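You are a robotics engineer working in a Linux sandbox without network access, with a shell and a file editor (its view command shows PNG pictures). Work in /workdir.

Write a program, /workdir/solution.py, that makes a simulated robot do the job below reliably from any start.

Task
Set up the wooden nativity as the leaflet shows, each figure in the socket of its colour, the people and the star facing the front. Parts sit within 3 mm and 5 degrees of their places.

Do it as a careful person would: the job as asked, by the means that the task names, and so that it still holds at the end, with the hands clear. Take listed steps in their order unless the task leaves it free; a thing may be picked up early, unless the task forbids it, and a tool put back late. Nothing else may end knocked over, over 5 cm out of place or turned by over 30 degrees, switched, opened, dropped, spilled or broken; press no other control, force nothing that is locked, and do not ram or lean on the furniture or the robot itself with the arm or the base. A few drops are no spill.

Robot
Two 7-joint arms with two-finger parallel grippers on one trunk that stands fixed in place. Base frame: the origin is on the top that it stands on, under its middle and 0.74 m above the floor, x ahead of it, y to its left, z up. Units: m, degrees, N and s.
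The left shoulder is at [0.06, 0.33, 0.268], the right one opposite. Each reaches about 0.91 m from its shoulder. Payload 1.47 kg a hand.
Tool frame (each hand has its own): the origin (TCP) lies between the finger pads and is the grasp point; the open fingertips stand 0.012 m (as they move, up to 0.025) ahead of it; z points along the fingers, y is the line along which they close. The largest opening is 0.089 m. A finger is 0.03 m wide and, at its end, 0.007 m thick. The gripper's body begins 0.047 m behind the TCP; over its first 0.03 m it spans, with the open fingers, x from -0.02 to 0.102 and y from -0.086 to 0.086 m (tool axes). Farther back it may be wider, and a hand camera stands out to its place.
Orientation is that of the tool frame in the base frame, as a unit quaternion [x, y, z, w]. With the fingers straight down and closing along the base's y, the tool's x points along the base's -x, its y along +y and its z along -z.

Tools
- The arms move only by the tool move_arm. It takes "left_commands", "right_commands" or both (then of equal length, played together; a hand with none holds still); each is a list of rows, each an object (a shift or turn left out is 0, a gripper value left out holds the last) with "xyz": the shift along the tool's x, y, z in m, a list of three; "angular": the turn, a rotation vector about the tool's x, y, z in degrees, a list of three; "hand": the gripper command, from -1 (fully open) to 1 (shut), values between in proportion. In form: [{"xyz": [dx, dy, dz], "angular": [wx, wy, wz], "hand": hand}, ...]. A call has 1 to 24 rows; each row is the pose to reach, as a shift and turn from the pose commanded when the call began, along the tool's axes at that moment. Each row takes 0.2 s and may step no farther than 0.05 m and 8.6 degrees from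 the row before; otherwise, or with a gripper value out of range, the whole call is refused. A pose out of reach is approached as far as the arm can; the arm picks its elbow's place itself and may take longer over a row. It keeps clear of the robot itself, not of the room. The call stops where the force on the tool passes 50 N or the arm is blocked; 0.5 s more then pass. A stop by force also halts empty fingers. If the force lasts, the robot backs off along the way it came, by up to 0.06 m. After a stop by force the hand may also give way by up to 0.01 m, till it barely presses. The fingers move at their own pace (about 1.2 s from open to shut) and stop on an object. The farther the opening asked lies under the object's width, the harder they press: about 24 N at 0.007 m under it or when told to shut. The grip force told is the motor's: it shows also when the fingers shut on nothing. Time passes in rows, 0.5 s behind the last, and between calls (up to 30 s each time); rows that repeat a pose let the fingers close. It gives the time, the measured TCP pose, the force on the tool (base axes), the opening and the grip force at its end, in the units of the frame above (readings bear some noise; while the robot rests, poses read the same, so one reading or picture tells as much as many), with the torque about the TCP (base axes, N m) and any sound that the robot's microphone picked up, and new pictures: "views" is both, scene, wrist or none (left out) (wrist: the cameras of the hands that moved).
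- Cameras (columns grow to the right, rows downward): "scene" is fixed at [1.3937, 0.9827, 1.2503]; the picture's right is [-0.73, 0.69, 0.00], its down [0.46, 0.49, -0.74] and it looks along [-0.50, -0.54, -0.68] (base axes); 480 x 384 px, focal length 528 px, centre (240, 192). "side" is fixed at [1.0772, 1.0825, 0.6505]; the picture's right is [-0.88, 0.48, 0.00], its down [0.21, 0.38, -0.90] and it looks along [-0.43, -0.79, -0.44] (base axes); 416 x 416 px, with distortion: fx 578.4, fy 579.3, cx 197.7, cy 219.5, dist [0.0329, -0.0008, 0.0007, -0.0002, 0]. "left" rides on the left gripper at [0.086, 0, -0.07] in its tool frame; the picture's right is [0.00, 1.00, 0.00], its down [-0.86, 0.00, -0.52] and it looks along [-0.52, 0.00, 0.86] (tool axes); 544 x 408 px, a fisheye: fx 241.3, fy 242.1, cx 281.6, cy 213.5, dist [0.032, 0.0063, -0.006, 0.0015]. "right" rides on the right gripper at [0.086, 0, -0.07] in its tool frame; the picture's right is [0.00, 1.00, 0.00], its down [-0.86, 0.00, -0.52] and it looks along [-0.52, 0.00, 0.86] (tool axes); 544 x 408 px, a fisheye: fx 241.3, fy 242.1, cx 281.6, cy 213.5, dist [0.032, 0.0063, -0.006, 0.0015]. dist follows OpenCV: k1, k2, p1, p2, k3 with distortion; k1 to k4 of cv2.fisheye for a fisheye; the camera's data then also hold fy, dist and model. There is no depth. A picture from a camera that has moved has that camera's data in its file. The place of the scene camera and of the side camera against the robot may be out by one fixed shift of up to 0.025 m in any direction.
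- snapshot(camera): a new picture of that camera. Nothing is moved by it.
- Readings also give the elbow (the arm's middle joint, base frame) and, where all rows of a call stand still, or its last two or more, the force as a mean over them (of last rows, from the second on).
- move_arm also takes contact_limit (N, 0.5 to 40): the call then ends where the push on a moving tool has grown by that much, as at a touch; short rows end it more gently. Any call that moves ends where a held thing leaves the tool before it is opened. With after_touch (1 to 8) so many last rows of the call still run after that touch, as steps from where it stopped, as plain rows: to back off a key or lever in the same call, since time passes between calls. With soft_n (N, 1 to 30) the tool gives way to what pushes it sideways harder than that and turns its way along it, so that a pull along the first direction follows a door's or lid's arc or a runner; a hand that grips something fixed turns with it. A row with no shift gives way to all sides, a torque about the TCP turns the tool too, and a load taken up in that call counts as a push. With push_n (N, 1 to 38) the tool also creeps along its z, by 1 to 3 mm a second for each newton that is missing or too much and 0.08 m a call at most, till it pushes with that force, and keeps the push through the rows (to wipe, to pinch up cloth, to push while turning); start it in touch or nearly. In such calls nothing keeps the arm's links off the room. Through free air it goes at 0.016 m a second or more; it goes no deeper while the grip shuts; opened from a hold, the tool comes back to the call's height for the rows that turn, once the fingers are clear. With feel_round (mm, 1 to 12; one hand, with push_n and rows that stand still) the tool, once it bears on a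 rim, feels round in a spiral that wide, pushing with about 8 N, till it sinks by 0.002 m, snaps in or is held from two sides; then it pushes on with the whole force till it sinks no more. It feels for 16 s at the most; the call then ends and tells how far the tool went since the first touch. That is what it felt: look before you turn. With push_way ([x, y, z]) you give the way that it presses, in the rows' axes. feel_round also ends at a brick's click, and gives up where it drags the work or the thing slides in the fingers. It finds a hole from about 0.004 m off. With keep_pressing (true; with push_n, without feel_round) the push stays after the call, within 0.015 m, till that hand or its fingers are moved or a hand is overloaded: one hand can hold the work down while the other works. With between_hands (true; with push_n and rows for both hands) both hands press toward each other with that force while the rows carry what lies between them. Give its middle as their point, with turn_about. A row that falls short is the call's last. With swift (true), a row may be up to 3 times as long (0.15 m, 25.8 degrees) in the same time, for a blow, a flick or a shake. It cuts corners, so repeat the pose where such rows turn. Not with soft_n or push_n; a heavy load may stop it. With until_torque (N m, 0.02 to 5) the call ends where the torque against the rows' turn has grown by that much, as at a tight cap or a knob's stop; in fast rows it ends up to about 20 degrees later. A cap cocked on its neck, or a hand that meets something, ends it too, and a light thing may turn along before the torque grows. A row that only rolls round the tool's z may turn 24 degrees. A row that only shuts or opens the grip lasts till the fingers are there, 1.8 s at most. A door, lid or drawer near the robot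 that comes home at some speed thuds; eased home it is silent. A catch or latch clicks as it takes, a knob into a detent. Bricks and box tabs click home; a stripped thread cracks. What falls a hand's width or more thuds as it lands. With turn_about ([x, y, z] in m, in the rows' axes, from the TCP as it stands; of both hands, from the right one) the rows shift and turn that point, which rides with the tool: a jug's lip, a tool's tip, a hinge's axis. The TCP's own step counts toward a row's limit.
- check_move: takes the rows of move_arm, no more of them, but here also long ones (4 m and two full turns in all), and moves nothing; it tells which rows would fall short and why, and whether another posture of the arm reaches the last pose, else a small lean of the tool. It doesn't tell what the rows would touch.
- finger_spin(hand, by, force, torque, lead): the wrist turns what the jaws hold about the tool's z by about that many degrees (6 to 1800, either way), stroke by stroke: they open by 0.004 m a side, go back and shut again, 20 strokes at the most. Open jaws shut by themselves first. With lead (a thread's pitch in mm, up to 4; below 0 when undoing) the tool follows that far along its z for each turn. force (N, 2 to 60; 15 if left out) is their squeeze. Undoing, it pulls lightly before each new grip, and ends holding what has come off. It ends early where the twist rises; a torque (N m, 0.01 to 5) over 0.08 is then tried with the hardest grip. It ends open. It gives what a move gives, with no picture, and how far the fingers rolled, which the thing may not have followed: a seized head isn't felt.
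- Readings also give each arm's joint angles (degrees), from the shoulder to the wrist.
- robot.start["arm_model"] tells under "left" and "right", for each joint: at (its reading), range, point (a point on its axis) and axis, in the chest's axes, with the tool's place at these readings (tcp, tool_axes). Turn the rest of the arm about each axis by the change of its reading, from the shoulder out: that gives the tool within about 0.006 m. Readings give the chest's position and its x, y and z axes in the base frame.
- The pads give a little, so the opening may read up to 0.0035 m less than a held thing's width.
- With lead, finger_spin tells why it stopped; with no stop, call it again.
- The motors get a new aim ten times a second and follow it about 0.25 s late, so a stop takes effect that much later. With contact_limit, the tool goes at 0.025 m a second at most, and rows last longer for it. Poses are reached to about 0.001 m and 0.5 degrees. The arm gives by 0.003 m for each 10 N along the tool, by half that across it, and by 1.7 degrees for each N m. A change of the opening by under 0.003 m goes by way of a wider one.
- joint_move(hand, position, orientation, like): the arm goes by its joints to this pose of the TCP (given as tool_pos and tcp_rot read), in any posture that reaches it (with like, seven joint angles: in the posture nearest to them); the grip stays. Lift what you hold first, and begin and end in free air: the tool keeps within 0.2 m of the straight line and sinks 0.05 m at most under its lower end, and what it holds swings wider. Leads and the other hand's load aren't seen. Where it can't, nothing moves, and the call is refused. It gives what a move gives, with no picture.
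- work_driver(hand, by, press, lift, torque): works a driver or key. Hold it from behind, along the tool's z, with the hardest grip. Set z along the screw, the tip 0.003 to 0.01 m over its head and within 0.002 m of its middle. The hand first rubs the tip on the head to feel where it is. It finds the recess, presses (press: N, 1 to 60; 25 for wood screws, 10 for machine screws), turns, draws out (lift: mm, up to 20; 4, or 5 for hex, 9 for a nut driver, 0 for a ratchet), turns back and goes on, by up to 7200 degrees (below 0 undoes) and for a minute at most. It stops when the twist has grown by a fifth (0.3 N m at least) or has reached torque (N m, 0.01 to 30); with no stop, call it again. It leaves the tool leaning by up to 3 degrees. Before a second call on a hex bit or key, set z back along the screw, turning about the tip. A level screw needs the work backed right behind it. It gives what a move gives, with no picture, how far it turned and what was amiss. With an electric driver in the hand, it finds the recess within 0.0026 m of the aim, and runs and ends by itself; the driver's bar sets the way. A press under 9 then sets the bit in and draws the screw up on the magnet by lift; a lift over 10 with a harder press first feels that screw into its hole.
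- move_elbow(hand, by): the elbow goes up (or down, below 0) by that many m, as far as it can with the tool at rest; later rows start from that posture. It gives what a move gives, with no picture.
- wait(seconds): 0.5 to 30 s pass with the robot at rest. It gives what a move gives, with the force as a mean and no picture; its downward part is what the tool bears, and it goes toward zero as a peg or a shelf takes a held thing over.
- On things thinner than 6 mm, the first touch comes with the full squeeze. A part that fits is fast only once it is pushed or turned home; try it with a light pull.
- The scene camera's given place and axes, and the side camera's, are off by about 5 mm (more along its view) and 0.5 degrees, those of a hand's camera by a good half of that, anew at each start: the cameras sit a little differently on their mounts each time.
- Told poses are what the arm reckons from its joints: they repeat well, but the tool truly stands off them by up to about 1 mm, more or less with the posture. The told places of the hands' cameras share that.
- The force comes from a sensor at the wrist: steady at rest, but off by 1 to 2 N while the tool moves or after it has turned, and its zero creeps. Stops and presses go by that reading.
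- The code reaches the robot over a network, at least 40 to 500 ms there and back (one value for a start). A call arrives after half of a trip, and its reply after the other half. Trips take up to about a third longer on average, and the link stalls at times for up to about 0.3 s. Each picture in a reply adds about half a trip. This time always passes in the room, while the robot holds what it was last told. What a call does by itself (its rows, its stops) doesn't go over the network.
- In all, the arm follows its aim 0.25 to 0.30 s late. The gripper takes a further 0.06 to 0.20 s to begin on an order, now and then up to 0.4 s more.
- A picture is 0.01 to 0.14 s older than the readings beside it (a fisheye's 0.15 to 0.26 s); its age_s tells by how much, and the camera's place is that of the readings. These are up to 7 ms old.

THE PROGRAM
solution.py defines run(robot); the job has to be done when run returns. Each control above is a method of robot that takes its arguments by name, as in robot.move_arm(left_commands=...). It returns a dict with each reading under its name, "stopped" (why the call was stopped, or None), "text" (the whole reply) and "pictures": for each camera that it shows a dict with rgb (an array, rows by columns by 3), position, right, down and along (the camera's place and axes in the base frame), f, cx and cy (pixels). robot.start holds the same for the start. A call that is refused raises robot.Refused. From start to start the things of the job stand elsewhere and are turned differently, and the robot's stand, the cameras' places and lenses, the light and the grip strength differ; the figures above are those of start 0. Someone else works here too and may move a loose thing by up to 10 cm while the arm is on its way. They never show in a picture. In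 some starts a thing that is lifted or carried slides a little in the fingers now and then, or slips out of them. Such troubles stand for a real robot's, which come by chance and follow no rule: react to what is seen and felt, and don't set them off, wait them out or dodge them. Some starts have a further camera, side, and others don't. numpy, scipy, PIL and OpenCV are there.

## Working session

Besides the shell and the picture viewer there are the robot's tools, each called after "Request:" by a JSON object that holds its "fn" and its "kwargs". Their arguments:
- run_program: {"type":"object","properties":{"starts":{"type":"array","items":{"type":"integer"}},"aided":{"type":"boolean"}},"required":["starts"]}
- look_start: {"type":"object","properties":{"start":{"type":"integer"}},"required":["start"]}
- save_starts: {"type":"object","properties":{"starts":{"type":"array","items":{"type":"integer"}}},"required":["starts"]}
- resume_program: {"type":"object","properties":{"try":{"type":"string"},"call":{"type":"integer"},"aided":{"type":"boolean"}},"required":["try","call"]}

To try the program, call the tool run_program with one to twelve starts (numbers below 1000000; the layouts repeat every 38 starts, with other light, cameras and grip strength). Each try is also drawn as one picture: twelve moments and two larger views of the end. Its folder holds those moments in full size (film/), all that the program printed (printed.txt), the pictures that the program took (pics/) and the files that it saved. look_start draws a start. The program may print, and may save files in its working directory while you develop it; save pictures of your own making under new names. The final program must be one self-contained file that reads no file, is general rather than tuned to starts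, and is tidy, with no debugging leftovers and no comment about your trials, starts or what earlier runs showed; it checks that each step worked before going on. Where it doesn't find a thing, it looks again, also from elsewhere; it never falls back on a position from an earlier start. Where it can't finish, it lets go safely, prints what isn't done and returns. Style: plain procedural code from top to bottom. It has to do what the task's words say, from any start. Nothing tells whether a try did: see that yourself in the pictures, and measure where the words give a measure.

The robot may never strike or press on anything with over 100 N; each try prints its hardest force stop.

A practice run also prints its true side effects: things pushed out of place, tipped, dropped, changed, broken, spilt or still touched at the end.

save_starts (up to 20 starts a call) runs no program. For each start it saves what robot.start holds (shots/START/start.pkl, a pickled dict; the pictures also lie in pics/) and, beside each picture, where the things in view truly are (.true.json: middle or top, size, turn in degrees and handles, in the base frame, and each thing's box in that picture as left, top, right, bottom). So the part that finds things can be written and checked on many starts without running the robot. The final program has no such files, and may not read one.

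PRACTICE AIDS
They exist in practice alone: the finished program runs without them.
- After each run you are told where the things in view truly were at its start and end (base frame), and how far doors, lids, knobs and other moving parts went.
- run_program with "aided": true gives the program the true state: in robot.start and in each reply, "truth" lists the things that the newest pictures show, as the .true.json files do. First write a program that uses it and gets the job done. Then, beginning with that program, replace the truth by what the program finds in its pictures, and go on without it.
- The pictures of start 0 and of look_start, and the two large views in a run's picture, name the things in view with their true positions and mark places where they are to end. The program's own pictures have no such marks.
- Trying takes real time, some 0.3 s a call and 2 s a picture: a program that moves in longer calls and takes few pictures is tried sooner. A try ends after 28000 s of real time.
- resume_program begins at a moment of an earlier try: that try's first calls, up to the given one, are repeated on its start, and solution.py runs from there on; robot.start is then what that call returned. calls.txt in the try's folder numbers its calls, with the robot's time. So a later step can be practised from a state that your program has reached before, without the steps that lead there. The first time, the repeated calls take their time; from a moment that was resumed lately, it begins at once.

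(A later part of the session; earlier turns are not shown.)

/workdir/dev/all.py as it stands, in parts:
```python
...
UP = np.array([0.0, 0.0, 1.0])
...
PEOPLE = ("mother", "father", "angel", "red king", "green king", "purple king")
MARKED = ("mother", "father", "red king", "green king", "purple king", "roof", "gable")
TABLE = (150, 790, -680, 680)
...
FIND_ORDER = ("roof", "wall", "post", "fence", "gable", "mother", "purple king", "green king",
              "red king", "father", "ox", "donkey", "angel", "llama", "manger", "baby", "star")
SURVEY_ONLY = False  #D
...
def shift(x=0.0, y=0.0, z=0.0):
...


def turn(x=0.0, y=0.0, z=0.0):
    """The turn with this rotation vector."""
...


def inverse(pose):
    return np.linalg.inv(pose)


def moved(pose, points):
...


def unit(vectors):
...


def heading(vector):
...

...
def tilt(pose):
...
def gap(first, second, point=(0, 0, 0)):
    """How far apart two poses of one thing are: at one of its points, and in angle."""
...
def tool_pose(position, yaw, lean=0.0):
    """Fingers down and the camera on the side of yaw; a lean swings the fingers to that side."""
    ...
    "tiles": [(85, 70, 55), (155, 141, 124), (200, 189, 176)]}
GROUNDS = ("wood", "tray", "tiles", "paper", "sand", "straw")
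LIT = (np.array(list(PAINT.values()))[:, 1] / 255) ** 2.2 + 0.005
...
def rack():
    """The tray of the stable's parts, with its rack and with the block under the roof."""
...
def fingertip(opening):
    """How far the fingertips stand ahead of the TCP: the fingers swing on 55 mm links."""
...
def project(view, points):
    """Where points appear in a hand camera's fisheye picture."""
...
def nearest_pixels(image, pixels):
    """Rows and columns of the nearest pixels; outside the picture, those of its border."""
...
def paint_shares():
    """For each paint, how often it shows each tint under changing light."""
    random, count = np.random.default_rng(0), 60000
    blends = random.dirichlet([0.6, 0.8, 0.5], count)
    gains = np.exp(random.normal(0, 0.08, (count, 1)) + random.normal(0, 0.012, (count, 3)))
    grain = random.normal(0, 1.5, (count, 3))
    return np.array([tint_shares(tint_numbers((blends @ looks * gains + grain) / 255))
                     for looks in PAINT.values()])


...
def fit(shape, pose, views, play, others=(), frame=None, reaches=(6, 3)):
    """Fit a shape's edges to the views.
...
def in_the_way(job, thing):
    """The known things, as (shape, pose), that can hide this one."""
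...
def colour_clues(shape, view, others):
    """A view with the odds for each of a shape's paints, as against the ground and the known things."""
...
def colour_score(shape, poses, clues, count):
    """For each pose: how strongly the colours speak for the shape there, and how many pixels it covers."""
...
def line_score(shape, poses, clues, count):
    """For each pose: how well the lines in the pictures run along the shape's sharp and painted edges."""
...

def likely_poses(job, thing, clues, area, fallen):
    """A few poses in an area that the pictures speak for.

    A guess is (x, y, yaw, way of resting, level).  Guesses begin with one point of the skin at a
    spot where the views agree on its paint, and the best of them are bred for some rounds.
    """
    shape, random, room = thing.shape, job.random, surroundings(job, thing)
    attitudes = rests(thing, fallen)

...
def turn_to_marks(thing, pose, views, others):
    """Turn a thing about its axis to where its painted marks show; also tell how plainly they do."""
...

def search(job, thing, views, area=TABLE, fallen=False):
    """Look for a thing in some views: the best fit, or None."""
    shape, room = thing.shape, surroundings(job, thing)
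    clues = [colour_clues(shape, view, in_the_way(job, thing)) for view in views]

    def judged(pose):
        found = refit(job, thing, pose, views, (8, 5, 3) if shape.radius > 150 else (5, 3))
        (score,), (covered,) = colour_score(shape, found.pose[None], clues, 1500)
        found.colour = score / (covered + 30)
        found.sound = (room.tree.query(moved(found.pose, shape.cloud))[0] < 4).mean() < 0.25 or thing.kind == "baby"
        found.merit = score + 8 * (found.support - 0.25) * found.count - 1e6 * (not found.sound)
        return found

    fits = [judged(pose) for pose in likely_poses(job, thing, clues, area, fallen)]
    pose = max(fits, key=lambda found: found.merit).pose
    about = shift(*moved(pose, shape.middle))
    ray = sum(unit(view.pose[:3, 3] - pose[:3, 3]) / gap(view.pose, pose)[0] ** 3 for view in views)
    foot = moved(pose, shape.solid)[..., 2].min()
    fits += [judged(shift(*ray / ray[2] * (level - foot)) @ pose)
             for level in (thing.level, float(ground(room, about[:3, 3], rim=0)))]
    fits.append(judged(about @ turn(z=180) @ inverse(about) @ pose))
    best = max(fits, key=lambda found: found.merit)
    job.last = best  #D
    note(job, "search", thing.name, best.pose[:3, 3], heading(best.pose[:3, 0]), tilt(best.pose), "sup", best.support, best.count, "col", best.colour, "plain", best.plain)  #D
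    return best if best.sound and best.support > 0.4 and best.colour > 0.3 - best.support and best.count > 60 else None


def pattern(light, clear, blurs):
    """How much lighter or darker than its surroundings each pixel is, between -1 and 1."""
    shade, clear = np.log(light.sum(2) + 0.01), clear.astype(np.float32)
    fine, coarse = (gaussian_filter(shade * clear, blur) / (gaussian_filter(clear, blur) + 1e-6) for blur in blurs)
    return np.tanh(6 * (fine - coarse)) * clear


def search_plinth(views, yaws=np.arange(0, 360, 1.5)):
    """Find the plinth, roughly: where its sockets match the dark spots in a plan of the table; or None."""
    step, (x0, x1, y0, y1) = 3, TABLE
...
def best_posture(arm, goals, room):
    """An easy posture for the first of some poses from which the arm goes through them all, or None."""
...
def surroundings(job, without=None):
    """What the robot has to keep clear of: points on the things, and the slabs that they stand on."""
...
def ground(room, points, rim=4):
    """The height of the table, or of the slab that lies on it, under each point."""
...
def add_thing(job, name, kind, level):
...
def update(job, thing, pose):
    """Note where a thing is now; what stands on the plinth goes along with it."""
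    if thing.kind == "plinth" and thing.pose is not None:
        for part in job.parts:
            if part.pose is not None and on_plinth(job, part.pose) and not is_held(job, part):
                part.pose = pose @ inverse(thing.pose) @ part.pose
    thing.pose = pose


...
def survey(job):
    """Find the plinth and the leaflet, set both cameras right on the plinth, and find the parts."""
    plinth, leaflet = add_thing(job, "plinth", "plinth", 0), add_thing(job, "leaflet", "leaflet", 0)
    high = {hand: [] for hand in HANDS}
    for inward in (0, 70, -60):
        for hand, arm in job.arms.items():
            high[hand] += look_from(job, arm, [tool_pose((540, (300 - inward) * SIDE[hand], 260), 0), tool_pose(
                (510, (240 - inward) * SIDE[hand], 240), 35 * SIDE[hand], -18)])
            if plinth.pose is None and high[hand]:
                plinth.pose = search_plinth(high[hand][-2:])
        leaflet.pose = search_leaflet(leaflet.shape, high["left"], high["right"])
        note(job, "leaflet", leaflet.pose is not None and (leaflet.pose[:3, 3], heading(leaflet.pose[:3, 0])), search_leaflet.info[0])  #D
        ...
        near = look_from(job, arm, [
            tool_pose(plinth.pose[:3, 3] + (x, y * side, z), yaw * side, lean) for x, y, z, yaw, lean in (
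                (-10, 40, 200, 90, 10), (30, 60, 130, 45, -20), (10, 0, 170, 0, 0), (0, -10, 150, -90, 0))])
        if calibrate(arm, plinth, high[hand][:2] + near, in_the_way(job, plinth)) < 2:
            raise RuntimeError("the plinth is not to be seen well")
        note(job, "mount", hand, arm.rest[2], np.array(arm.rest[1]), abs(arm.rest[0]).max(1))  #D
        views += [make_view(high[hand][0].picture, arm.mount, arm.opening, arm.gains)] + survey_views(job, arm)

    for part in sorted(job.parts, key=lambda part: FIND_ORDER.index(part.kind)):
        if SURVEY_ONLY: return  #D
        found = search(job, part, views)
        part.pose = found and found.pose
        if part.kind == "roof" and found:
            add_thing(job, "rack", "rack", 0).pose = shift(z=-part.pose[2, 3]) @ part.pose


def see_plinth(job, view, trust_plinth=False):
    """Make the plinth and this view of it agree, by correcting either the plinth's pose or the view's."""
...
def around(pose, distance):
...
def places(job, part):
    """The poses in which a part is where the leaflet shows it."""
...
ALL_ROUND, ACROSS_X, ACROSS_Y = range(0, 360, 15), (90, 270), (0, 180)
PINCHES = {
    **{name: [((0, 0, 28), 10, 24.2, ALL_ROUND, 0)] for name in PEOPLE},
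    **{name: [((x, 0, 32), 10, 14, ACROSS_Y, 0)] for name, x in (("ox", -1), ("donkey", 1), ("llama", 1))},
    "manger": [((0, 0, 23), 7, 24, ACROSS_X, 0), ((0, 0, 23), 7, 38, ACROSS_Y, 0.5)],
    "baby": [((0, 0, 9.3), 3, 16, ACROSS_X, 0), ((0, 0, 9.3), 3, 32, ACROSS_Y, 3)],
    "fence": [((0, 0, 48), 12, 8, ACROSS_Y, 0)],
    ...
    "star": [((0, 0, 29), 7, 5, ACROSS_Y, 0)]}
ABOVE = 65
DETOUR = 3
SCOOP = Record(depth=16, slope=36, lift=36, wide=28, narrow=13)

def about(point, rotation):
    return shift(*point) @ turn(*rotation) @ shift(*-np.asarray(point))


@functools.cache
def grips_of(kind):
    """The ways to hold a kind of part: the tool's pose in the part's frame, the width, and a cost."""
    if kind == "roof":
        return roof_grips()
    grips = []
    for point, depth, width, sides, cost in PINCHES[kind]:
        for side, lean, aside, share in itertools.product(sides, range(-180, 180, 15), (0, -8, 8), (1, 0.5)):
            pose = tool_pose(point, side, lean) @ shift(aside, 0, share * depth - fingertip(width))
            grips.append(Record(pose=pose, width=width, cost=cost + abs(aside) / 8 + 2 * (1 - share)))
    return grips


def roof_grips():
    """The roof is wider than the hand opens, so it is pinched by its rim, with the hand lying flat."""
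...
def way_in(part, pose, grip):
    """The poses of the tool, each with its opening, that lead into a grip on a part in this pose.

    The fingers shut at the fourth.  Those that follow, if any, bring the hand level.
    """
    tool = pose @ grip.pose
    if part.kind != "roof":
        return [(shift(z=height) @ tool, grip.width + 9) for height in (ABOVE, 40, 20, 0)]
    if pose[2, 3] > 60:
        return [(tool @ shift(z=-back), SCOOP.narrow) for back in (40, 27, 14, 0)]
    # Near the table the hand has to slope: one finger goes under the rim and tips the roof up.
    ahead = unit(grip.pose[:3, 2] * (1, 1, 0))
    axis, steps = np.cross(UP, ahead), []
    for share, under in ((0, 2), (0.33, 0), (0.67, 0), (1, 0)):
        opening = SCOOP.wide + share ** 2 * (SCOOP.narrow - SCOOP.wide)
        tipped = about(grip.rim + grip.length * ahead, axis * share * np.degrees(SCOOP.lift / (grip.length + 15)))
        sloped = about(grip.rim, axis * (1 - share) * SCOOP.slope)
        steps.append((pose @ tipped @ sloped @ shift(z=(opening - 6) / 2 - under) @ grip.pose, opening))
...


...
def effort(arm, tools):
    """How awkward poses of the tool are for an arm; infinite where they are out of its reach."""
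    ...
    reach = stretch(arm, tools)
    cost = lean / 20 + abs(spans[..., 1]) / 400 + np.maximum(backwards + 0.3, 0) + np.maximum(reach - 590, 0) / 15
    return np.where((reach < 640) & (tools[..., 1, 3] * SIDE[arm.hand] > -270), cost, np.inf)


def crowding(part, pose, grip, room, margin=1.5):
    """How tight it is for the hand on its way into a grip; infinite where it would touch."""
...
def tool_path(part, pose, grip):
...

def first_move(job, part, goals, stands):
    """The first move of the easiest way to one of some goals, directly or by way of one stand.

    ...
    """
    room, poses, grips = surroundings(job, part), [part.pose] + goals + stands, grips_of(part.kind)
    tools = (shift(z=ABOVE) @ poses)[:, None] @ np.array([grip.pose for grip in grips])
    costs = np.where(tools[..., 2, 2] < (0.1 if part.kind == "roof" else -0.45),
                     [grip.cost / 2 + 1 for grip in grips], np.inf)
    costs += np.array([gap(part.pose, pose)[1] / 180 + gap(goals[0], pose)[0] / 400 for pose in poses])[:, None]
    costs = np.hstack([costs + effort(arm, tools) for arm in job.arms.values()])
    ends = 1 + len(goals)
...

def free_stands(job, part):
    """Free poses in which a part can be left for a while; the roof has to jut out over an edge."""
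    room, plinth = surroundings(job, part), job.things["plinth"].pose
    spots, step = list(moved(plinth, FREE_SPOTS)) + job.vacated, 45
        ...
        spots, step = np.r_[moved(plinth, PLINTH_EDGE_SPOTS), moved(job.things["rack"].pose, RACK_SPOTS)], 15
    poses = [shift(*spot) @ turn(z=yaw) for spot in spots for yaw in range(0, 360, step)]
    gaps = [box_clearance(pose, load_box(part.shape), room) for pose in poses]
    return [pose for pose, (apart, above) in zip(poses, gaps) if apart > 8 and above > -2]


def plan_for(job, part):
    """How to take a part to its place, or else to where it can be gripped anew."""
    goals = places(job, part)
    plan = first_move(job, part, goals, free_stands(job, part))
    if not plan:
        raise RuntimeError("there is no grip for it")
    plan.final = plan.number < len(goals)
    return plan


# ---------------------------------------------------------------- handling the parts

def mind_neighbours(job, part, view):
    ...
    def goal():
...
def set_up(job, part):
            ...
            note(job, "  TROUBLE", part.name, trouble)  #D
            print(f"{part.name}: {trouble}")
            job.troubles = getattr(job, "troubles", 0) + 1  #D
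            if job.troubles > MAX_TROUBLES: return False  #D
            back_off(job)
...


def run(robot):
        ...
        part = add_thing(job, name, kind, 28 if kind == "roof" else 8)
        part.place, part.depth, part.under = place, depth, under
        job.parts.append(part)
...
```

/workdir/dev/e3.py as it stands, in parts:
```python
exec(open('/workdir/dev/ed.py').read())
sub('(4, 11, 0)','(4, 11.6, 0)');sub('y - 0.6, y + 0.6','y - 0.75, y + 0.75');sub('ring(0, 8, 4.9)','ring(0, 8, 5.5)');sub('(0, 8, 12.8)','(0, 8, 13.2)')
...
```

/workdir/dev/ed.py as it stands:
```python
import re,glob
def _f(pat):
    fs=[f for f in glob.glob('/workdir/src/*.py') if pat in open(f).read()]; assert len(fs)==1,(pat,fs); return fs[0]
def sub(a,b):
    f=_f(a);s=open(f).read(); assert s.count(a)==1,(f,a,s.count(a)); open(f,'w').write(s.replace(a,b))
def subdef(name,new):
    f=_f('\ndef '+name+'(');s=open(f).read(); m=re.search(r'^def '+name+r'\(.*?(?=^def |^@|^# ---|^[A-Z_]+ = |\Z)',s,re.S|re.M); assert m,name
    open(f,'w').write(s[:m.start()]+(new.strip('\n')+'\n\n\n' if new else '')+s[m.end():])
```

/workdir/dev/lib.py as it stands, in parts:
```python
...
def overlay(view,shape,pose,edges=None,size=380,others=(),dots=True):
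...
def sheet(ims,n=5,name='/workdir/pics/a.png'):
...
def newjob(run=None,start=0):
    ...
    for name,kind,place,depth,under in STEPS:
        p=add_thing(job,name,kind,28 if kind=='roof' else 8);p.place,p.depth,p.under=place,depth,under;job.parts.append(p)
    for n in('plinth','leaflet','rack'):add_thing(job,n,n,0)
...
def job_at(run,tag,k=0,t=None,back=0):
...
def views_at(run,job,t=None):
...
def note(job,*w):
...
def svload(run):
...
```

View /workdir/pics/a.png

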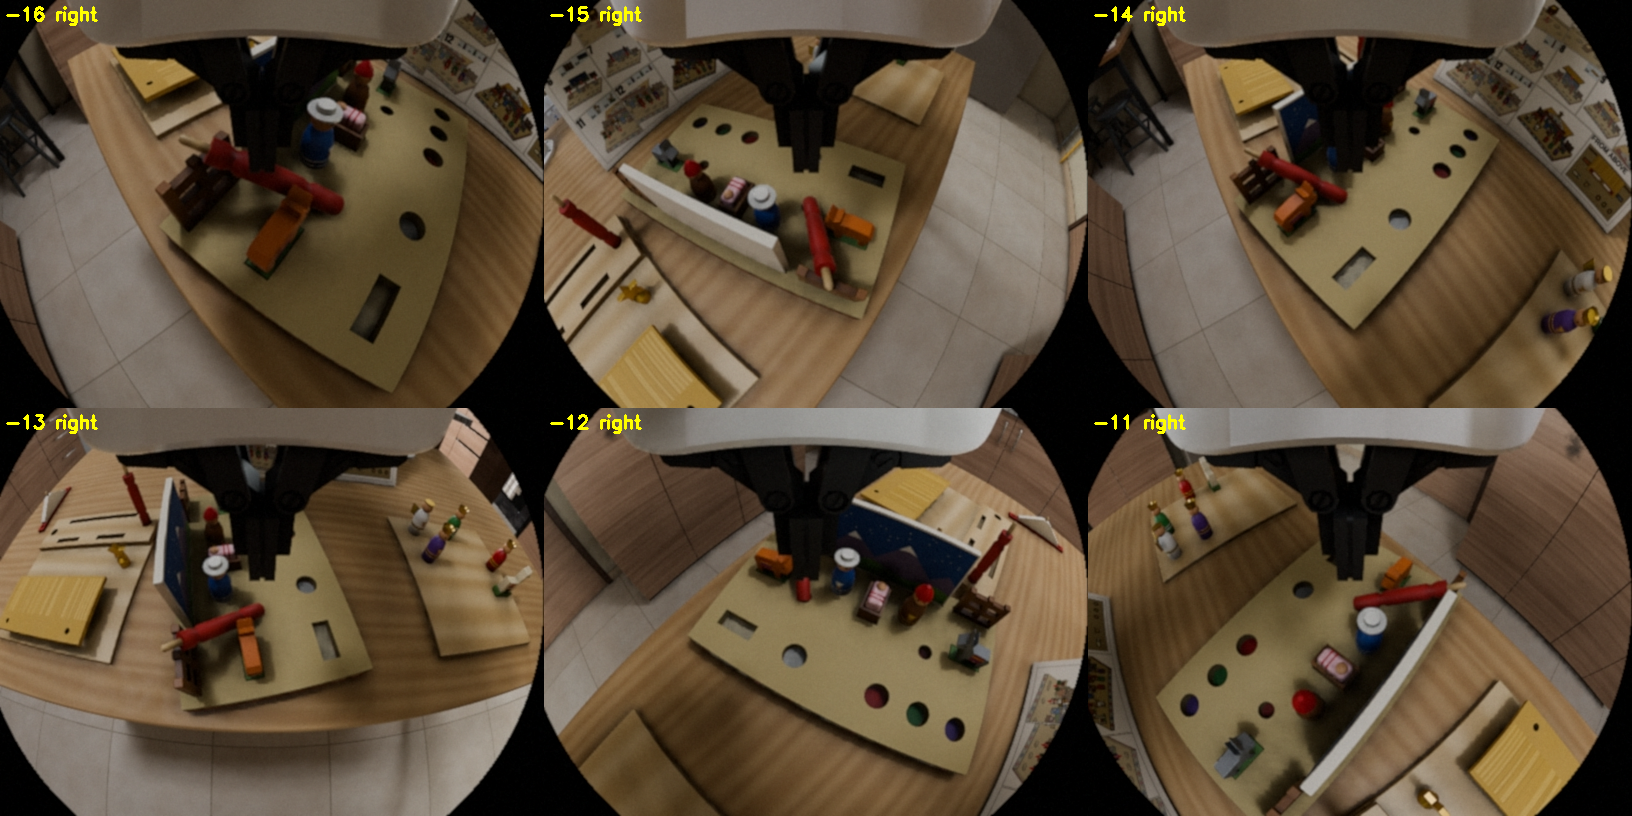

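```bash
cd /workdir && python3 - <<'E'
exec(open('dev/ed.py').read())
subdef('rests','')
subdef('likely_poses','''
def as_poses(rotations, positions=0):
    poses = np.tile(np.eye(4), (len(rotations), 1, 1))
    poses[:, :3, :3], poses[:, :3, 3] = rotations.as_matrix(), positions
    return poses


def likely_poses(job, thing, clues, area, fallen):
    """A few poses in an area that the pictures speak for: standing ones, or else any at all.

    Guesses begin with one point of the skin at a spot where the views agree on its paint, and the
    best of them are bred for some rounds.
    """
    shape, random, room = thing.shape, job.random, surroundings(job, thing)
    flips = Rotation.create_group("O" if fallen else "C2")
    freedom = np.array([fallen, fallen, 1])

    def levels(spots):
        return np.where(random.random(len(spots)) < 0.5, thing.level, ground(room, spots, rim=0))

    def scores(poses, samples, with_lines):
        return np.concatenate([colour_score(shape, batch, clues, samples)[0]
                               + (3 * line_score(shape, batch, clues, samples) if with_lines else 0)
                               for batch in np.array_split(poses, len(poses) * samples // 15000 + 1)])

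    x0, x1, y0, y1 = area
    count = int((x1 - x0) * (y1 - y0) / (2 if fallen else 6)) + 20000
    anchors = random.integers(0, len(shape.skin.points), count)
    spots = random.uniform((x0, y0, 0), (x1, y1, 0), (count, 3))
    spots[:, 2] = levels(spots) + (random.exponential(25, count) if fallen else shape.skin.points[anchors, 2])
    paints, heat = np.unique(shape.skin.paints, return_inverse=True)[1][anchors], np.zeros(count)
    for clue in clues:
        pixels = nearest_pixels(clue.depths, project(clue.view, spots))
        in_front = np.linalg.norm(spots - clue.view.pose[:3, 3], axis=1) < clue.depths[pixels] - 4
        heat += clue.odds[(paints, *pixels)] * in_front
    hottest = np.argsort(-heat)[:count // 12]
    cells = np.c_[spots[hottest] // (shape.radius / 8), paints[hottest]]
    hottest = np.repeat(hottest[np.sort(np.unique(cells, axis=0, return_index=True)[1])[:500]], 50 if fallen else 15)
    count = len(hottest)
    poses = as_poses(Rotation.from_rotvec(random.uniform(-np.pi, np.pi, (count, 1)) * UP)
                     * Rotation.from_rotvec(random.normal(0, 0.5, (count, 3)) * random.random((count, 1)) * fallen)
                     * flips[random.integers(0, len(flips), count)])
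    poses[:, :3, 3] = spots[hottest] - (poses[:, :3, :3] @ shape.skin.points[anchors[hottest], :, None])[..., 0]

    step, detail = min(shape.radius / 3, 9 + shape.radius / 20), 1 + int(shape.radius / 70)
    pivot = shift(*shape.middle * (1, 1, fallen))
    rounds = [(25, 70, 1), (50, 25, 0.6), (80, 14, 0.35), (120, 9, 0.2), (200, 7, 0.1)]
    for samples, kept, scatter in sorted(rounds * (1 + fallen)) + [(300, 5, 0)]:
        poses, best = poses[np.argsort(-scores(poses, samples * detail, scatter < 1))] @ pivot, []
        while len(poses) and len(best) < kept * (1 + fallen):
            best.append(poses[0])
            poses = poses[(np.linalg.norm(poses[:, :3, 3] - poses[0, :3, 3], axis=1) > step)
                          | (np.linalg.norm(poses[:, :3, :3] - poses[0, :3, :3], axis=(1, 2)) > 1.2)]
        children = np.repeat(best, 24, axis=0)
        turns, shifts = random.normal(0, scatter, (2, len(children), 3))
        turns = Rotation.from_rotvec(turns * freedom * 25 / detail / (1 + fallen), degrees=True)
        children[:, :3, :3] = turns.as_matrix() @ children[:, :3, :3]
        children[:, :3, 3] += shifts * step * ((0.45, 0.45, 0.45) if fallen else (0.7, 0.7, 0))
        children[::5] = children[::5] @ as_poses(flips[random.integers(1, len(flips), len(children[::5]))])
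        if not fallen:
            children[::3, 2, 3] = levels(children[::3, :3, 3])
        poses = np.r_[best, children] @ inverse(pivot)
    return poses[:len(best)]
''')
subdef('refit','''
def is_fallen(pose):
    return tilt(pose) > 6


def refit(job, thing, pose, views, reaches=(5, 3), seated=False):
    """Fit a thing that stands or lies somewhere; plain tells how surely the views show its front."""
    others, plain, frame = in_the_way(job, thing), np.inf, None
    nearest = min(gap(view.pose, pose)[0] for view in views)
    views = [view for view in views if gap(view.pose, pose)[0] < max(1.6 * nearest, 380) + thing.shape.radius]
    play = (0.5, 0.5, 1.5, 1, 1, 8) if seated else (3, 3, 0, 0, 0, 8)
    if tilt(pose) > 1.5 and not seated:
        play, frame = (3, 3, 3 if len(views) > 1 else 0.2, 4, 4, 8), shift(*moved(pose, thing.shape.middle))
    found = fit(thing.shape, pose, views, play, others, frame, reaches)
    if thing.kind in MARKED:
        turned, plain = turn_to_marks(thing, found.pose, views, others)
        found = fit(thing.shape, turned, views, play, others, frame, (3,))
    found.plain = plain
    return found
''')
subdef('search','''
def search(job, thing, views, area=TABLE, fallen=False):
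    """Look in some views for a thing that stands, or that may also have fallen: the best fit, or None."""
    shape, room = thing.shape, surroundings(job, thing)
    clues = [colour_clues(shape, view, in_the_way(job, thing)) for view in views]

    def judged(pose):
        found = refit(job, thing, pose, views)
        (score,), (covered,) = colour_score(shape, found.pose[None], clues, 1500)
        cloud = moved(found.pose, shape.cloud)
        found.colour = score / (covered + 30)
        found.sound = (((room.tree.query(cloud)[0] < 4).mean() < 0.25 or thing.kind == "baby")
                       and cloud[:, 2].min() > -5 and found.count > 60)
        found.merit = score + 8 * (found.support - 0.25) * found.count - 1e6 * (not found.sound)
        return found

    def best_of(fits):
        return max(fits, key=lambda found: found.merit)

    fits = [judged(pose) for pose in likely_poses(job, thing, clues, area, False)]
    pose = best_of(fits).pose
    ray = sum(unit(view.pose[:3, 3] - pose[:3, 3]) / gap(view.pose, pose)[0] ** 3 for view in views)
    fits += [judged(shift(*ray / ray[2] * (level - pose[2, 3])) @ pose)
             for level in (thing.level, float(ground(room, pose[:3, 3], rim=0)))]
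    best = best_of(fits + [judged(pose @ about(shape.middle, 180 * UP))])
    if fallen:
        free = best_of(map(judged, likely_poses(job, thing, clues, area, True)))
        free = best_of([judged(free.pose @ about(shape.middle, flip)) for flip in 180 * np.eye(4, 3)])
        note(job, "  free", free.pose[:3, 3], tilt(free.pose), free.support, free.merit, "| standing", best.support, best.merit)  #D
        if not is_fallen(free.pose):
            free = judged(shift(*free.pose[:3, 3]) @ turn(z=heading(free.pose[:3, 0])))
        best = free if free.merit > best.merit + 0.05 * abs(best.merit) else best
    job.last = best  #D
    note(job, "search", thing.name, best.pose[:3, 3], heading(best.pose[:3, 0]), tilt(best.pose), "sup", best.support, best.count, "col", best.colour, "plain", best.plain)  #D
    return best if best.sound and best.support > 0.4 and best.colour > 0.3 - best.support else None
''')
sub('''def about(point, rotation):
    return shift(*point) @ turn(*rotation) @ shift(*-np.asarray(point))


''','')
sub('''def inverse(pose):''','''def about(point, rotation):
    return shift(*point) @ turn(*rotation) @ shift(*-np.asarray(point))


def inverse(pose):''')
sub('''    blends = random.dirichlet([0.6, 0.8, 0.5], count)
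''','''    blends = random.dirichlet([0.6, 0.8, 0.5, 0.08], count)
''')
sub("(blends @ looks * gains + grain)","(blends @ (looks + [SHEEN]) * gains + grain)")
sub('''GROUNDS = (''','''SHEEN = (235, 222, 208)
GROUNDS = (''')
sub('''    for part in sorted(job.parts, key=lambda part: FIND_ORDER.index(part.kind)):
        if SURVEY_ONLY: return  #D
        found = search(job, part, views)
        part.pose = found and found.pose
        if part.kind == "roof" and found:
            add_thing(job, "rack", "rack", 0).pose = shift(z=-part.pose[2, 3]) @ part.pose
''','''    doubtful = sorted(job.parts, key=lambda part: FIND_ORDER.index(part.kind))
    if SURVEY_ONLY: return  #D
    for fallen in (False, True):
        parts, doubtful = doubtful, []
        for part in parts:
            found = search(job, part, views, fallen=fallen)
            update(job, part, found and found.pose)
            if not found or found.support < 0.5:
                doubtful.append(part)
''')
sub('''    """Note where a thing is now; what stands on the plinth goes along with it."""
''','''    """Note where a thing is now.  What stands on the plinth goes along, and the roof is first found on the rack."""
    if thing.kind == "roof" and pose is not None and job.things["rack"].pose is None:
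        job.things["rack"].pose = shift(*pose[:2, 3]) @ turn(z=heading(pose[:3, 0]))
''')
sub('''    plinth, leaflet = add_thing(job, "plinth", "plinth", 0), add_thing(job, "leaflet", "leaflet", 0)
''','''    plinth, leaflet, _ = (add_thing(job, kind, kind, 0) for kind in ("plinth", "leaflet", "rack"))
''')
E
cat > dev/h.py <<'E'
exec(open('/workdir/dev/lib.py').read())
VERB=1
ims=[]
job,views,res=svload('015_start52');t=time.time()
p=job.things['manger'];search(job,p,views,fallen=True);T=job.last.pose;print(time.time()-t)
for v in sorted(views,key=lambda v:gap(v.pose,T)[0])[:4]: ims.append(overlay(v,p.shape,T,size=300))
r='015_start46';job=job_at(r,'search left post',t=627.4);views=[views_at(r,job,t) for t in(600.1,606.6,611,617.8,627.4)];p=job.things['left post']
for v in views[:3]: see_plinth(job,v)
for vs in views[:2],views:
  for k in range(2):
    t=time.time();search(job,p,vs,around(p.pose,200),fallen=True);T=job.last.pose;print(time.time()-t)
  for v in views[:4]: ims.append(overlay(v,p.shape,T,size=300))
sheet(ims,4)
E
timeout 400 python3 dev/h.py & timeout 300 python3 dev/sv.py 016_start118; wait
```

```text
  free [684.53 304.47  11.33] 89.13 0.69 10870.45 | standing 0.43 7455.51
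search manger [684.53 304.47  11.33] 172.27 89.13 sup 0.69 307.25 col 2.0 plain inf
5.212820291519165
  plinth [-1.39  0.54 -1.26 -0.17 -0.12  0.18] 0.77 265
  plinth [ 0.54  0.37 -0.81  0.12  0.05  0.02] 0.7 328
  plinth [-0.56 -0.15 -1.1   0.07  0.12  0.29] 0.53 245
  free [610.41 -64.88  18.87] 60.53 0.63 9043.1 | standing 0.25 3068.11
search left post [610.41 -64.88  18.87] 145.77 60.53 sup 0.63 230.5 col 2.75 plain inf
1.6014511585235596
  free [610.28 -64.81  18.82] 60.53 0.63 9174.61 | standing 0.24 3219.71
search left post [610.28 -64.81  18.82] -177.18 60.53 sup 0.63 229.5 col 2.73 plain inf
1.4912359714508057
  free [610.77 -64.03  20.23] 60.63 0.59 18106.43 | standing 0.18 3025.41
search left post [610.77 -64.03  20.23] -164.85 60.63 sup 0.59 514.1 col 2.49 plain inf
2.881420850753784
  free [610.89 -64.12  20.32] 60.61 0.6 17909.21 | standing 0.26 3084.3
search left post [610.89 -64.12  20.32] -142.55 60.61 sup 0.6 504.2 col 2.54 plain inf
2.7696335315704346
016_start118 38s pl 1.2
```

View /workdir/pics/a.png

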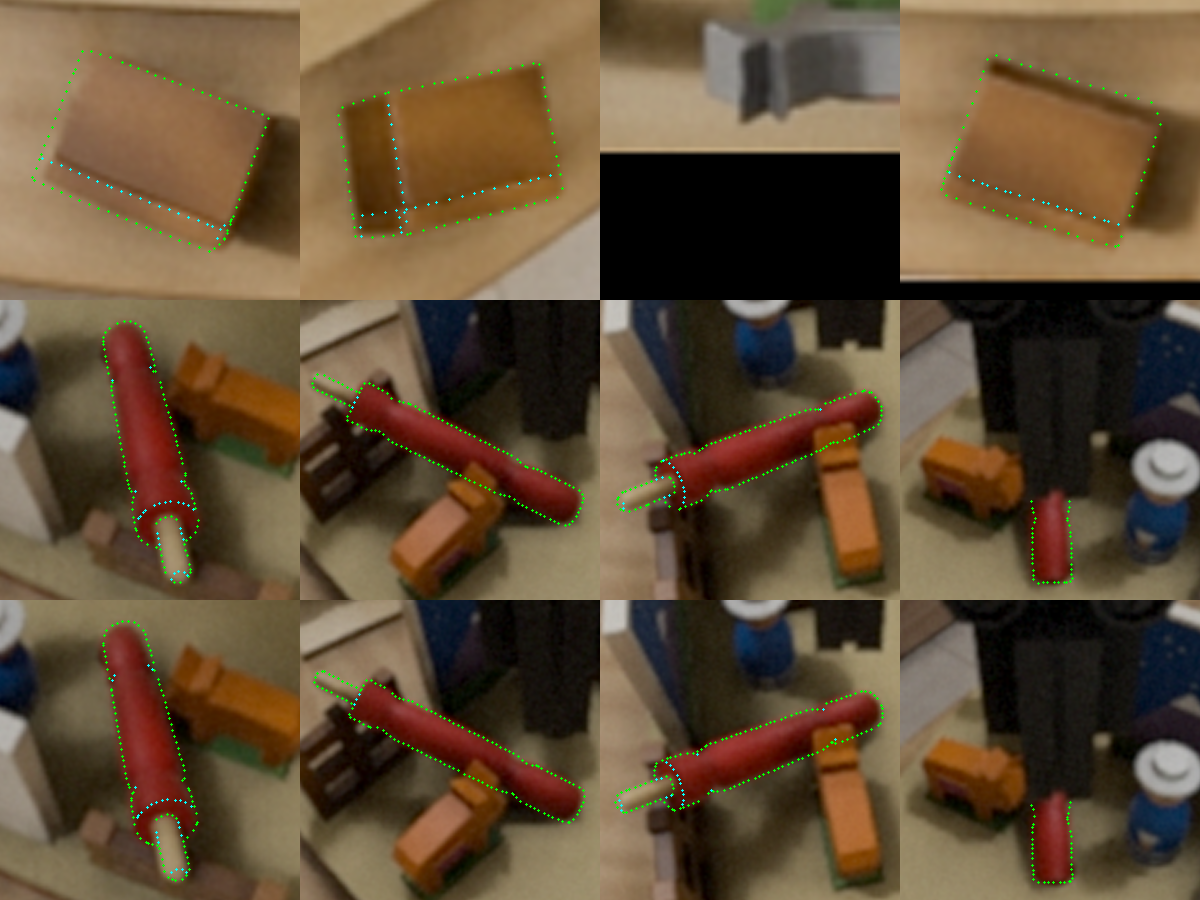

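```bash
cd /workdir && python3 - <<'E'
exec(open('dev/ed.py').read())
sub('''ABOVE = 65
''','''# Further pinches, for a part that has fallen or is hemmed in.
SPARE_PINCHES = {
    **{name: [((0, 0, 16), 10, 24.2, ALL_ROUND, 1)] for name in PEOPLE},
    **{name: [((x, y, 35), 8, width, ACROSS_X, 1) for y in (-3, 3)] + [((0, 0, 6), 6, 42, ACROSS_X, 1),
                                                                      ((0, 0, 6), 6, 18, ACROSS_Y, 1)]
       for name, x, width in (("ox", 2.4, 45.8), ("donkey", -3.3, 45.7), ("llama", -2.2, 35.4))},
    "manger": [((x, 0, z), 8, 38, ACROSS_Y, 0) for x in (-6, 6) for z in (7, 22)]
              + [((0, y, z), 8, 24, ACROSS_X, 0) for y in (-11, 11) for z in (7, 22)],
    "baby": [((x, 0, z), 3, 31.2, ACROSS_Y, 1) for x in (-3, 3) for z in (5, 9.3)],
    "fence": [((0, y, 42), 5, 56, ACROSS_X, 1) for y in (-2, 2)] + [((0, 0, 9), 9, 8, ACROSS_Y, 1)],
    "wall": [((x, 0, z), 16, 8, ACROSS_Y, 2) for x in (-66, 66) for z in (49, 84)],
    "post": [((0, 0, z), 10, 16, ALL_ROUND, 0) for z in (45, 62)],
    "gable": [((0, 0, 48), 6, 5.6, ALL_ROUND, 2)] + [((x, 0, 18), 10, 14, ACROSS_Y, 2) for x in (-30, 30)],
    "star": [((0, 0, 8), 6, 16.6, ALL_ROUND, 0), ((0, 0, 33.3), 4, 29.5, ACROSS_X, 2)]}
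ABOVE = 65
''')
subdef('grips_of','''
def grips_of(kind, spare):
    """The ways to hold a kind of part: the tool's pose in the part's frame, the width, and a cost."""
    if kind == "roof":
        return roof_grips()
    grips = []
    for point, depth, width, sides, cost in PINCHES[kind] + SPARE_PINCHES[kind] * spare:
        spots = list(itertools.product((0, -8, 8), (depth, depth / 2))) + [(-11.5, 3), (11.5, 3)] * spare
        for side, lean, (aside, past) in itertools.product(sides, range(-180, 180, 15), spots):
            pose = tool_pose(point, side, lean) @ shift(aside, 0, past - fingertip(width))
            grips.append(Record(pose=pose, width=width, cost=cost + (aside / 8) ** 2 + 2 * (1 - past / depth)))
    return grips
''')
sub('''        return [(shift(z=height) @ tool, grip.width + 9) for height in (ABOVE, 40, 20, 0)]
''','''        way = unit(UP - tool[2, 1] * tool[:3, 1] - tool[2, 1] ** 2 * tool[:3, 2])
        return [(shift(*way * back) @ tool, grip.width + 9) for back in (ABOVE, 40, 20, 0)]
''')
sub("def first_move(job, part, goals, stands):","def first_move(job, part, goals, stands=(), spare=True):")
sub('''[part.pose] + goals + stands, grips_of(part.kind)
''','''[part.pose, *goals, *stands], grips_of(part.kind, spare)
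''')
sub('''    costs = np.where(tools[..., 2, 2] < (0.1 if part.kind == "roof" else -0.45),
                     [grip.cost / 2 + 1 for grip in grips], np.inf)
    costs += np.array([gap(part.pose, pose)[1] / 180 + gap(goals[0], pose)[0] / 400 for pose in poses])[:, None]
''','''    costs = np.where(tools[..., 2, 2] < (0.1 if spare or part.kind == "roof" else -0.45),
                     [grip.cost / 2 + 1 for grip in grips], np.inf)
    costs += np.array([gap(part.pose, pose)[1] / 180 + gap(goals[0], pose)[0] / (40 if spare else 400)
                       for pose in poses])[:, None]
    costs += job.random.random(len(grips)) * max(part.mishaps - 1, 0)
''')
sub('''def free_stands(job, part):
    """Free poses in which a part can be left for a while; the roof has to jut out over an edge."""
''','''def free_stands(job, part, lying=False):
    """Free poses in which a part can be left for a while; the roof has to jut out over an edge."""
''')
sub('''    poses = [shift(*spot) @ turn(z=yaw) for spot in spots for yaw in range(0, 360, step)]
''','''    rests = [np.eye(4)]
    if lying:
        rolls = range(0, 360, 90 if part.shape.high[0] < 13 else 180)
        rests = [turn(x=90) @ turn(z=roll) @ shift(*-part.shape.middle) for roll in rolls]
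        rests = [shift(z=-moved(rest, part.shape.solid)[..., 2].min()) @ rest for rest in rests]
    poses = [shift(*spot) @ turn(z=yaw) @ rest for spot in spots for yaw in range(0, 360, step) for rest in rests]
''')
subdef('plan_for','''
def plan_for(job, part):
    """How to take a part to its place, or else to where it can be gripped anew."""
    goals, stands = places(job, part), free_stands(job, part)
    plan = (not is_fallen(part.pose) and first_move(job, part, goals, stands, spare=False)
            or first_move(job, part, goals + stands)
            or part.shape.radius < 70 and first_move(job, part, goals + free_stands(job, part, lying=True)))
    if not plan:
        raise RuntimeError("there is no grip for it")
    plan.final = plan.number < len(goals)
    return plan
''')
sub("part.place, part.depth, part.under = place, depth, under","part.place, part.depth, part.under, part.mishaps = place, depth, under, 0")
sub('''            print(f"{part.name}: {trouble}")
''','''            print(f"{part.name}: {trouble}")
            part.mishaps += 1
''')
E
sed -i 's/p.place,p.depth,p.under=place,depth,under/p.place,p.depth,p.under,p.mishaps=place,depth,under,0/' dev/lib.py
cat > dev/pl.py <<'E'
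exec(open('/workdir/dev/lib.py').read())
def show(job,p,label):
    t=time.time()
    try:
        q=plan_for(job,p);g=q.grip;a,b=p.pose@g.pose,q.goal@g.pose
        s=f"{q.arm.hand} {'final' if q.final else 'via tilt %.0f'%tilt(q.goal)} w{g.width} c{g.cost:.1f} lean {180-tilt(a):.0f}->{180-tilt(b):.0f} tip {moved(g.pose,(0,0,fingertip(g.width))).round(1)} n{job.info[0]} tot {job.info[1]:.1f}"
    except RuntimeError as e: s=str(e)
    print(label,p.name,s,f"{time.time()-t:.0f}s",flush=True)
if sys.argv[1]=='real':
    job,views,res=svload('015_start52');p=job.things['manger'];p.pose=search(job,p,views,around(p.pose,60),True).pose;show(job,p,'52')
    r='015_start46';job=job_at(r,'search left post',t=627.4);views=[views_at(r,job,t) for t in(600.1,606.6)];p=job.things['left post'];p.pose=search(job,p,views,around(p.pose,150),True).pose;show(job,p,'46')
else:
  for n in sys.argv[1:]:
    job=job_at('015_start43','===== '+n);p=job.things[n]
    for lab,R in (('side',turn(x=90)@turn(z=90*(n in('manger','baby')))),('upside',turn(x=180)))[:1+(n in('manger','baby'))]:
      for spot,yaw in(((680,100,0),30),((380,420,0),200)):
        A=R@shift(*-p.shape.middle);p.pose=shift(*spot)@turn(z=yaw)@shift(z=-moved(A,p.shape.solid)[...,2].min())@A;show(job,p,lab)
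E
(timeout 500 python3 dev/pl.py real; timeout 400 python3 dev/pl.py manger baby mother ox) > /tmp/a.txt 2>&1 & timeout 560 python3 dev/pl.py "left fence" "left post" gable star llama angel; wait; cat /tmp/a.txt
```

```text
side left fence left via tilt 0 w56 c1.0 lean 0->90 tip [-0. -3. 42.] n569 tot 26.4 1s
side left fence left via tilt 0 w56 c2.0 lean 15->75 tip [-0.  -0.4 41.4] n614 tot 27.2 1s
side left post left final w16 c1.0 lean 0->90 tip [-0. -7. 76.] n291 tot 18.1 2s
side left post left final w16 c1.0 lean 0->90 tip [-0. -7. 76.] n746 tot 21.9 4s
side gable there is no grip for it 3s
side gable there is no grip for it 4s
side star left via tilt 90 w16.6 c0.0 lean 0->0 tip [-0. -6.  8.] n30 tot 14.3 5s
side star left final w29.5 c3.0 lean 30->60 tip [-0.   0.5 24.4] n851 tot 21.5 1s
side llama left via tilt 90 w42 c1.0 lean 0->0 tip [-0. -6.  6.] n14 tot 14.6 3s
side llama left via tilt 90 w42 c1.0 lean 0->0 tip [-0. -6.  6.] n6 tot 19.8 6s
side angel left via tilt 90 w24.2 c2.0 lean 0->0 tip [  0. -10.   8.] n39 tot 12.6 11s
side angel left via tilt 90 w24.2 c2.0 lean 0->0 tip [  0. -10.   8.] n13 tot 17.4 13s
52 manger left via tilt 90 w38 c0.0 lean 1->0 tip [-2.  0.  7.] n2 tot 11.0 3s
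46 left post there is no grip for it 134s
side manger left via tilt 90 w38 c0.0 lean 0->0 tip [-2.  0.  7.] n3 tot 8.9 3s
side manger left via tilt 0 w38 c0.0 lean 30->60 tip [-0.9  0.  18. ] n101 tot 19.5 0s
upside manger left via tilt 90 w24 c0.0 lean 45->45 tip [ 0.  -5.3 12.7] n129 tot 14.4 1s
upside manger left via tilt 90 w38 c0.0 lean 30->60 tip [-2.   0.  13.9] n15 tot 19.1 1s
side baby left via tilt 90 w31.2 c1.0 lean 0->0 tip [-6.  0.  5.] n3 tot 10.0 2s
side baby left via tilt 0 w31.2 c2.0 lean 15->75 tip [-2.  -0.  16.3] n3495 tot 26.3 4s
upside baby left via tilt 90 w31.2 c3.0 lean 30->60 tip [-9.2  0.  10.3] n8239 tot 18.4 13s
upside baby left via tilt 90 w16 c1.0 lean 60->30 tip [ 0.  -6.6  3.9] n1208 tot 21.0 2s
side mother left via tilt 90 w24.2 c0.0 lean 0->0 tip [ -0. -10.  28.] n2 tot 10.0 10s
side mother left via tilt 0 w24.2 c1.0 lean 60->30 tip [ 0.   1.9 15.3] n508 tot 21.4 1s
side ox left via tilt 90 w42 c1.0 lean 0->0 tip [-0. -6.  6.] n2 tot 12.3 3s
side ox left final w45.8 c2.0 lean 60->30 tip [ 2.4  5.9 24.1] n287 tot 23.9 1s
```

```bash
cd /workdir && python3 - <<'E'
exec(open('dev/ed.py').read())
subdef('first_move','''
def guessed_costs(job, pose, grips, room, steepest):
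    """For each arm and grip: the least that it can cost on a part in this pose."""
    tools = pose @ np.array([grip.pose for grip in grips])
    widths = np.array([grip.width for grip in grips])
    tips = tools[:, :3, 3] + tools[:, :3, 2] * fingertip(widths + 9)[:, None]
    lowest = tips[:, 2] - 15 * abs(tools[:, 2, 0]) - (widths / 2 + 11) * abs(tools[:, 2, 1]) * (widths > 9)
    fit_for_use = (tools[:, 2, 2] < steepest) & (lowest > ground(room, tips, rim=-20))
    costs = np.where(fit_for_use, [grip.cost / 2 + 1 for grip in grips], np.inf)
    return np.concatenate([costs + effort(arm, shift(z=ABOVE) @ tools) for arm in job.arms.values()])


def first_move(job, part, goals, stands, spare):
    """The first move of the easiest way to one of some goals, directly or by way of one stand.

    costs holds, for each pose, what each arm's grips cost there.  These begin as guesses, and only
    those on the way that looks easiest are worked out, till that way has no guess left in it.
    """
    room, poses, grips = surroundings(job, part), [part.pose] + goals + stands, grips_of(part.kind, spare)
    costs = np.array([guessed_costs(job, pose, grips, room, 0.1 if spare or part.kind == "roof" else -0.45)
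                      + gap(part.pose, pose)[1] / 180 + gap(goals[0], pose)[0] / (100 if spare else 400)
                      for pose in poses], np.float32)
    costs += job.random.random(costs.shape[1]) * max(part.mishaps - 1, 0)
    ends = 1 + len(goals)
    useful = np.isfinite(costs[:ends]).any(0)
    choices = list(itertools.compress(itertools.product(job.arms.values(), grips), useful))
    costs, known = costs[:, useful], set()
    while choices and len(known) < 12000:
        last = costs[1:ends].min(0)
        choice, total = (costs[0] + last).argmin(), (costs[0] + last).min()
        way = [(0, choice), (1 + costs[1:ends, choice].argmin(), choice)]
        if stands and total > costs[0].min() + last.min() + DETOUR:
            there, onward = costs[0] + costs[ends:], costs[ends:] + last
            totals = there.min(1) + onward.min(1) + DETOUR
            if totals.min() < total:
                stand, total = totals.argmin(), totals.min()
                choice, second = there[stand].argmin(), onward[stand].argmin()
                way = [(0, choice), (1 + costs[1:ends, second].argmin(), second),
                       (ends + stand, second), (ends + stand, choice)]
        if total == np.inf:
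            break
        if known.issuperset(way):
            (arm, grip), end = choices[choice], way[-1][0]
            job.info = len(known), total, [crowding(part, poses[p], choices[c][1], room) for p, c in way]  #D
            return Record(arm=arm, grip=grip, goal=poses[end], number=end - 1)
        pose, choice = next(step for step in way if step not in known)
        known.add((pose, choice))
        arm, grip = choices[choice]
        costs[pose, choice] += crowding(part, poses[pose], grip, room) - 1
        if costs[pose, choice] < np.inf and best_posture(arm, tool_path(part, poses[pose], grip), room) is None:
            costs[pose, choice] = np.inf
    return None
''')
sub('''            or first_move(job, part, goals + stands)
            or part.shape.radius < 70 and first_move(job, part, goals + free_stands(job, part, lying=True)))
''','''            or first_move(job, part, goals + stands, [], spare=True)
            or first_move(job, part, goals + stands, free_stands(job, part, lying=True)[:60], spare=True))
''')
sub('''        rolls = range(0, 360, 90 if part.shape.high[0] < 13 else 180)
''','''        rolls = (90, 270) if part.kind in ("manger", "baby") else (0, 180)
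''')
sub('''"post": [((0, 0, z), 10, 16, ALL_ROUND, 0) for z in (45, 62)],''','''"post": [((0, 0, z), 7, 16, ALL_ROUND, 1) for z in (10, 48)] + [((0, 0, 108), 7, 6, ALL_ROUND, 3)],''')
sub("cost = lean / 20 + abs","cost = lean / 20 + (lean / 70) ** 4 + abs")
E
(timeout 500 python3 dev/pl.py real; timeout 400 python3 dev/pl.py manger baby mother ox) > /tmp/a.txt 2>&1 & timeout 560 python3 dev/pl.py "left fence" "left post" gable star llama angel; wait; cat /tmp/a.txt
```

```text
side left fence left via tilt 0 w56 c1.0 lean 0->90 tip [-0. -3. 42.] n477 tot 20.2 1s
side left fence left via tilt 0 w56 c2.0 lean 15->75 tip [-0.  -0.4 41.4] n63 tot 17.6 0s
side left post left final w16 c1.0 lean 0->90 tip [-0. -7. 76.] n106 tot 16.4 3s
side left post left via tilt 0 w16 c3.0 lean 30->60 tip [-0.   1.  39.3] n15 tot 15.9 2s
side gable there is no grip for it 39s
side gable there is no grip for it 41s
side star left via tilt 90 w16.6 c0.0 lean 0->0 tip [-0. -6.  8.] n1352 tot 25.2 8s
side star left final w29.5 c3.0 lean 30->60 tip [-0.   0.5 24.4] n37 tot 15.0 0s
side llama there is no grip for it 23s
side llama there is no grip for it 23s
side angel there is no grip for it 54s
side angel there is no grip for it 50s
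52 manger left via tilt 90 w38 c0.0 lean 1->0 tip [-2.  0. 22.] n492 tot 17.1 2s
46 left post right final w6 c4.0 lean 37->30 tip [ -1.8   0.  105. ] n875 tot 12.3 7s
side manger left via tilt 90 w38 c0.0 lean 0->0 tip [-2.  0. 22.] n488 tot 16.2 2s
side manger left via tilt 0 w38 c0.0 lean 45->45 tip [ 0.3 -0.  16.3] n3 tot 12.3 0s
upside manger right via tilt 90 w38 c0.0 lean 45->45 tip [-0.3 -0.  12.7] n7 tot 22.9 1s
upside manger left via tilt 90 w38 c0.0 lean 30->60 tip [-2.   0.  13.9] n5 tot 24.0 0s
side baby left via tilt 90 w31.2 c1.0 lean 0->0 tip [-6.  0.  5.] n1601 tot 25.1 3s
side baby left via tilt 0 w31.2 c2.0 lean 15->75 tip [-2.  -0.  16.3] n386 tot 19.2 1s
upside baby left via tilt 90 w31.2 c3.0 lean 30->60 tip [-9.2  0.  10.3] n2890 tot 34.6 5s
upside baby left via tilt 90 w31.2 c3.0 lean 30->60 tip [-9.2  0.  10.3] n2283 tot 34.6 4s
side mother left via tilt 90 w24.2 c0.0 lean 0->0 tip [ -0. -10.  28.] n1116 tot 17.6 10s
side mother left via tilt 0 w24.2 c1.0 lean 60->30 tip [ 0.   1.9 15.3] n9 tot 13.8 1s
side ox left via tilt 90 w42 c1.0 lean 0->0 tip [-0. -6.  6.] n819 tot 19.8 4s
side ox left via tilt 0 w45.8 c1.0 lean 15->75 tip [ 2.4 -4.7 32.9] n24 tot 16.4 0s
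```

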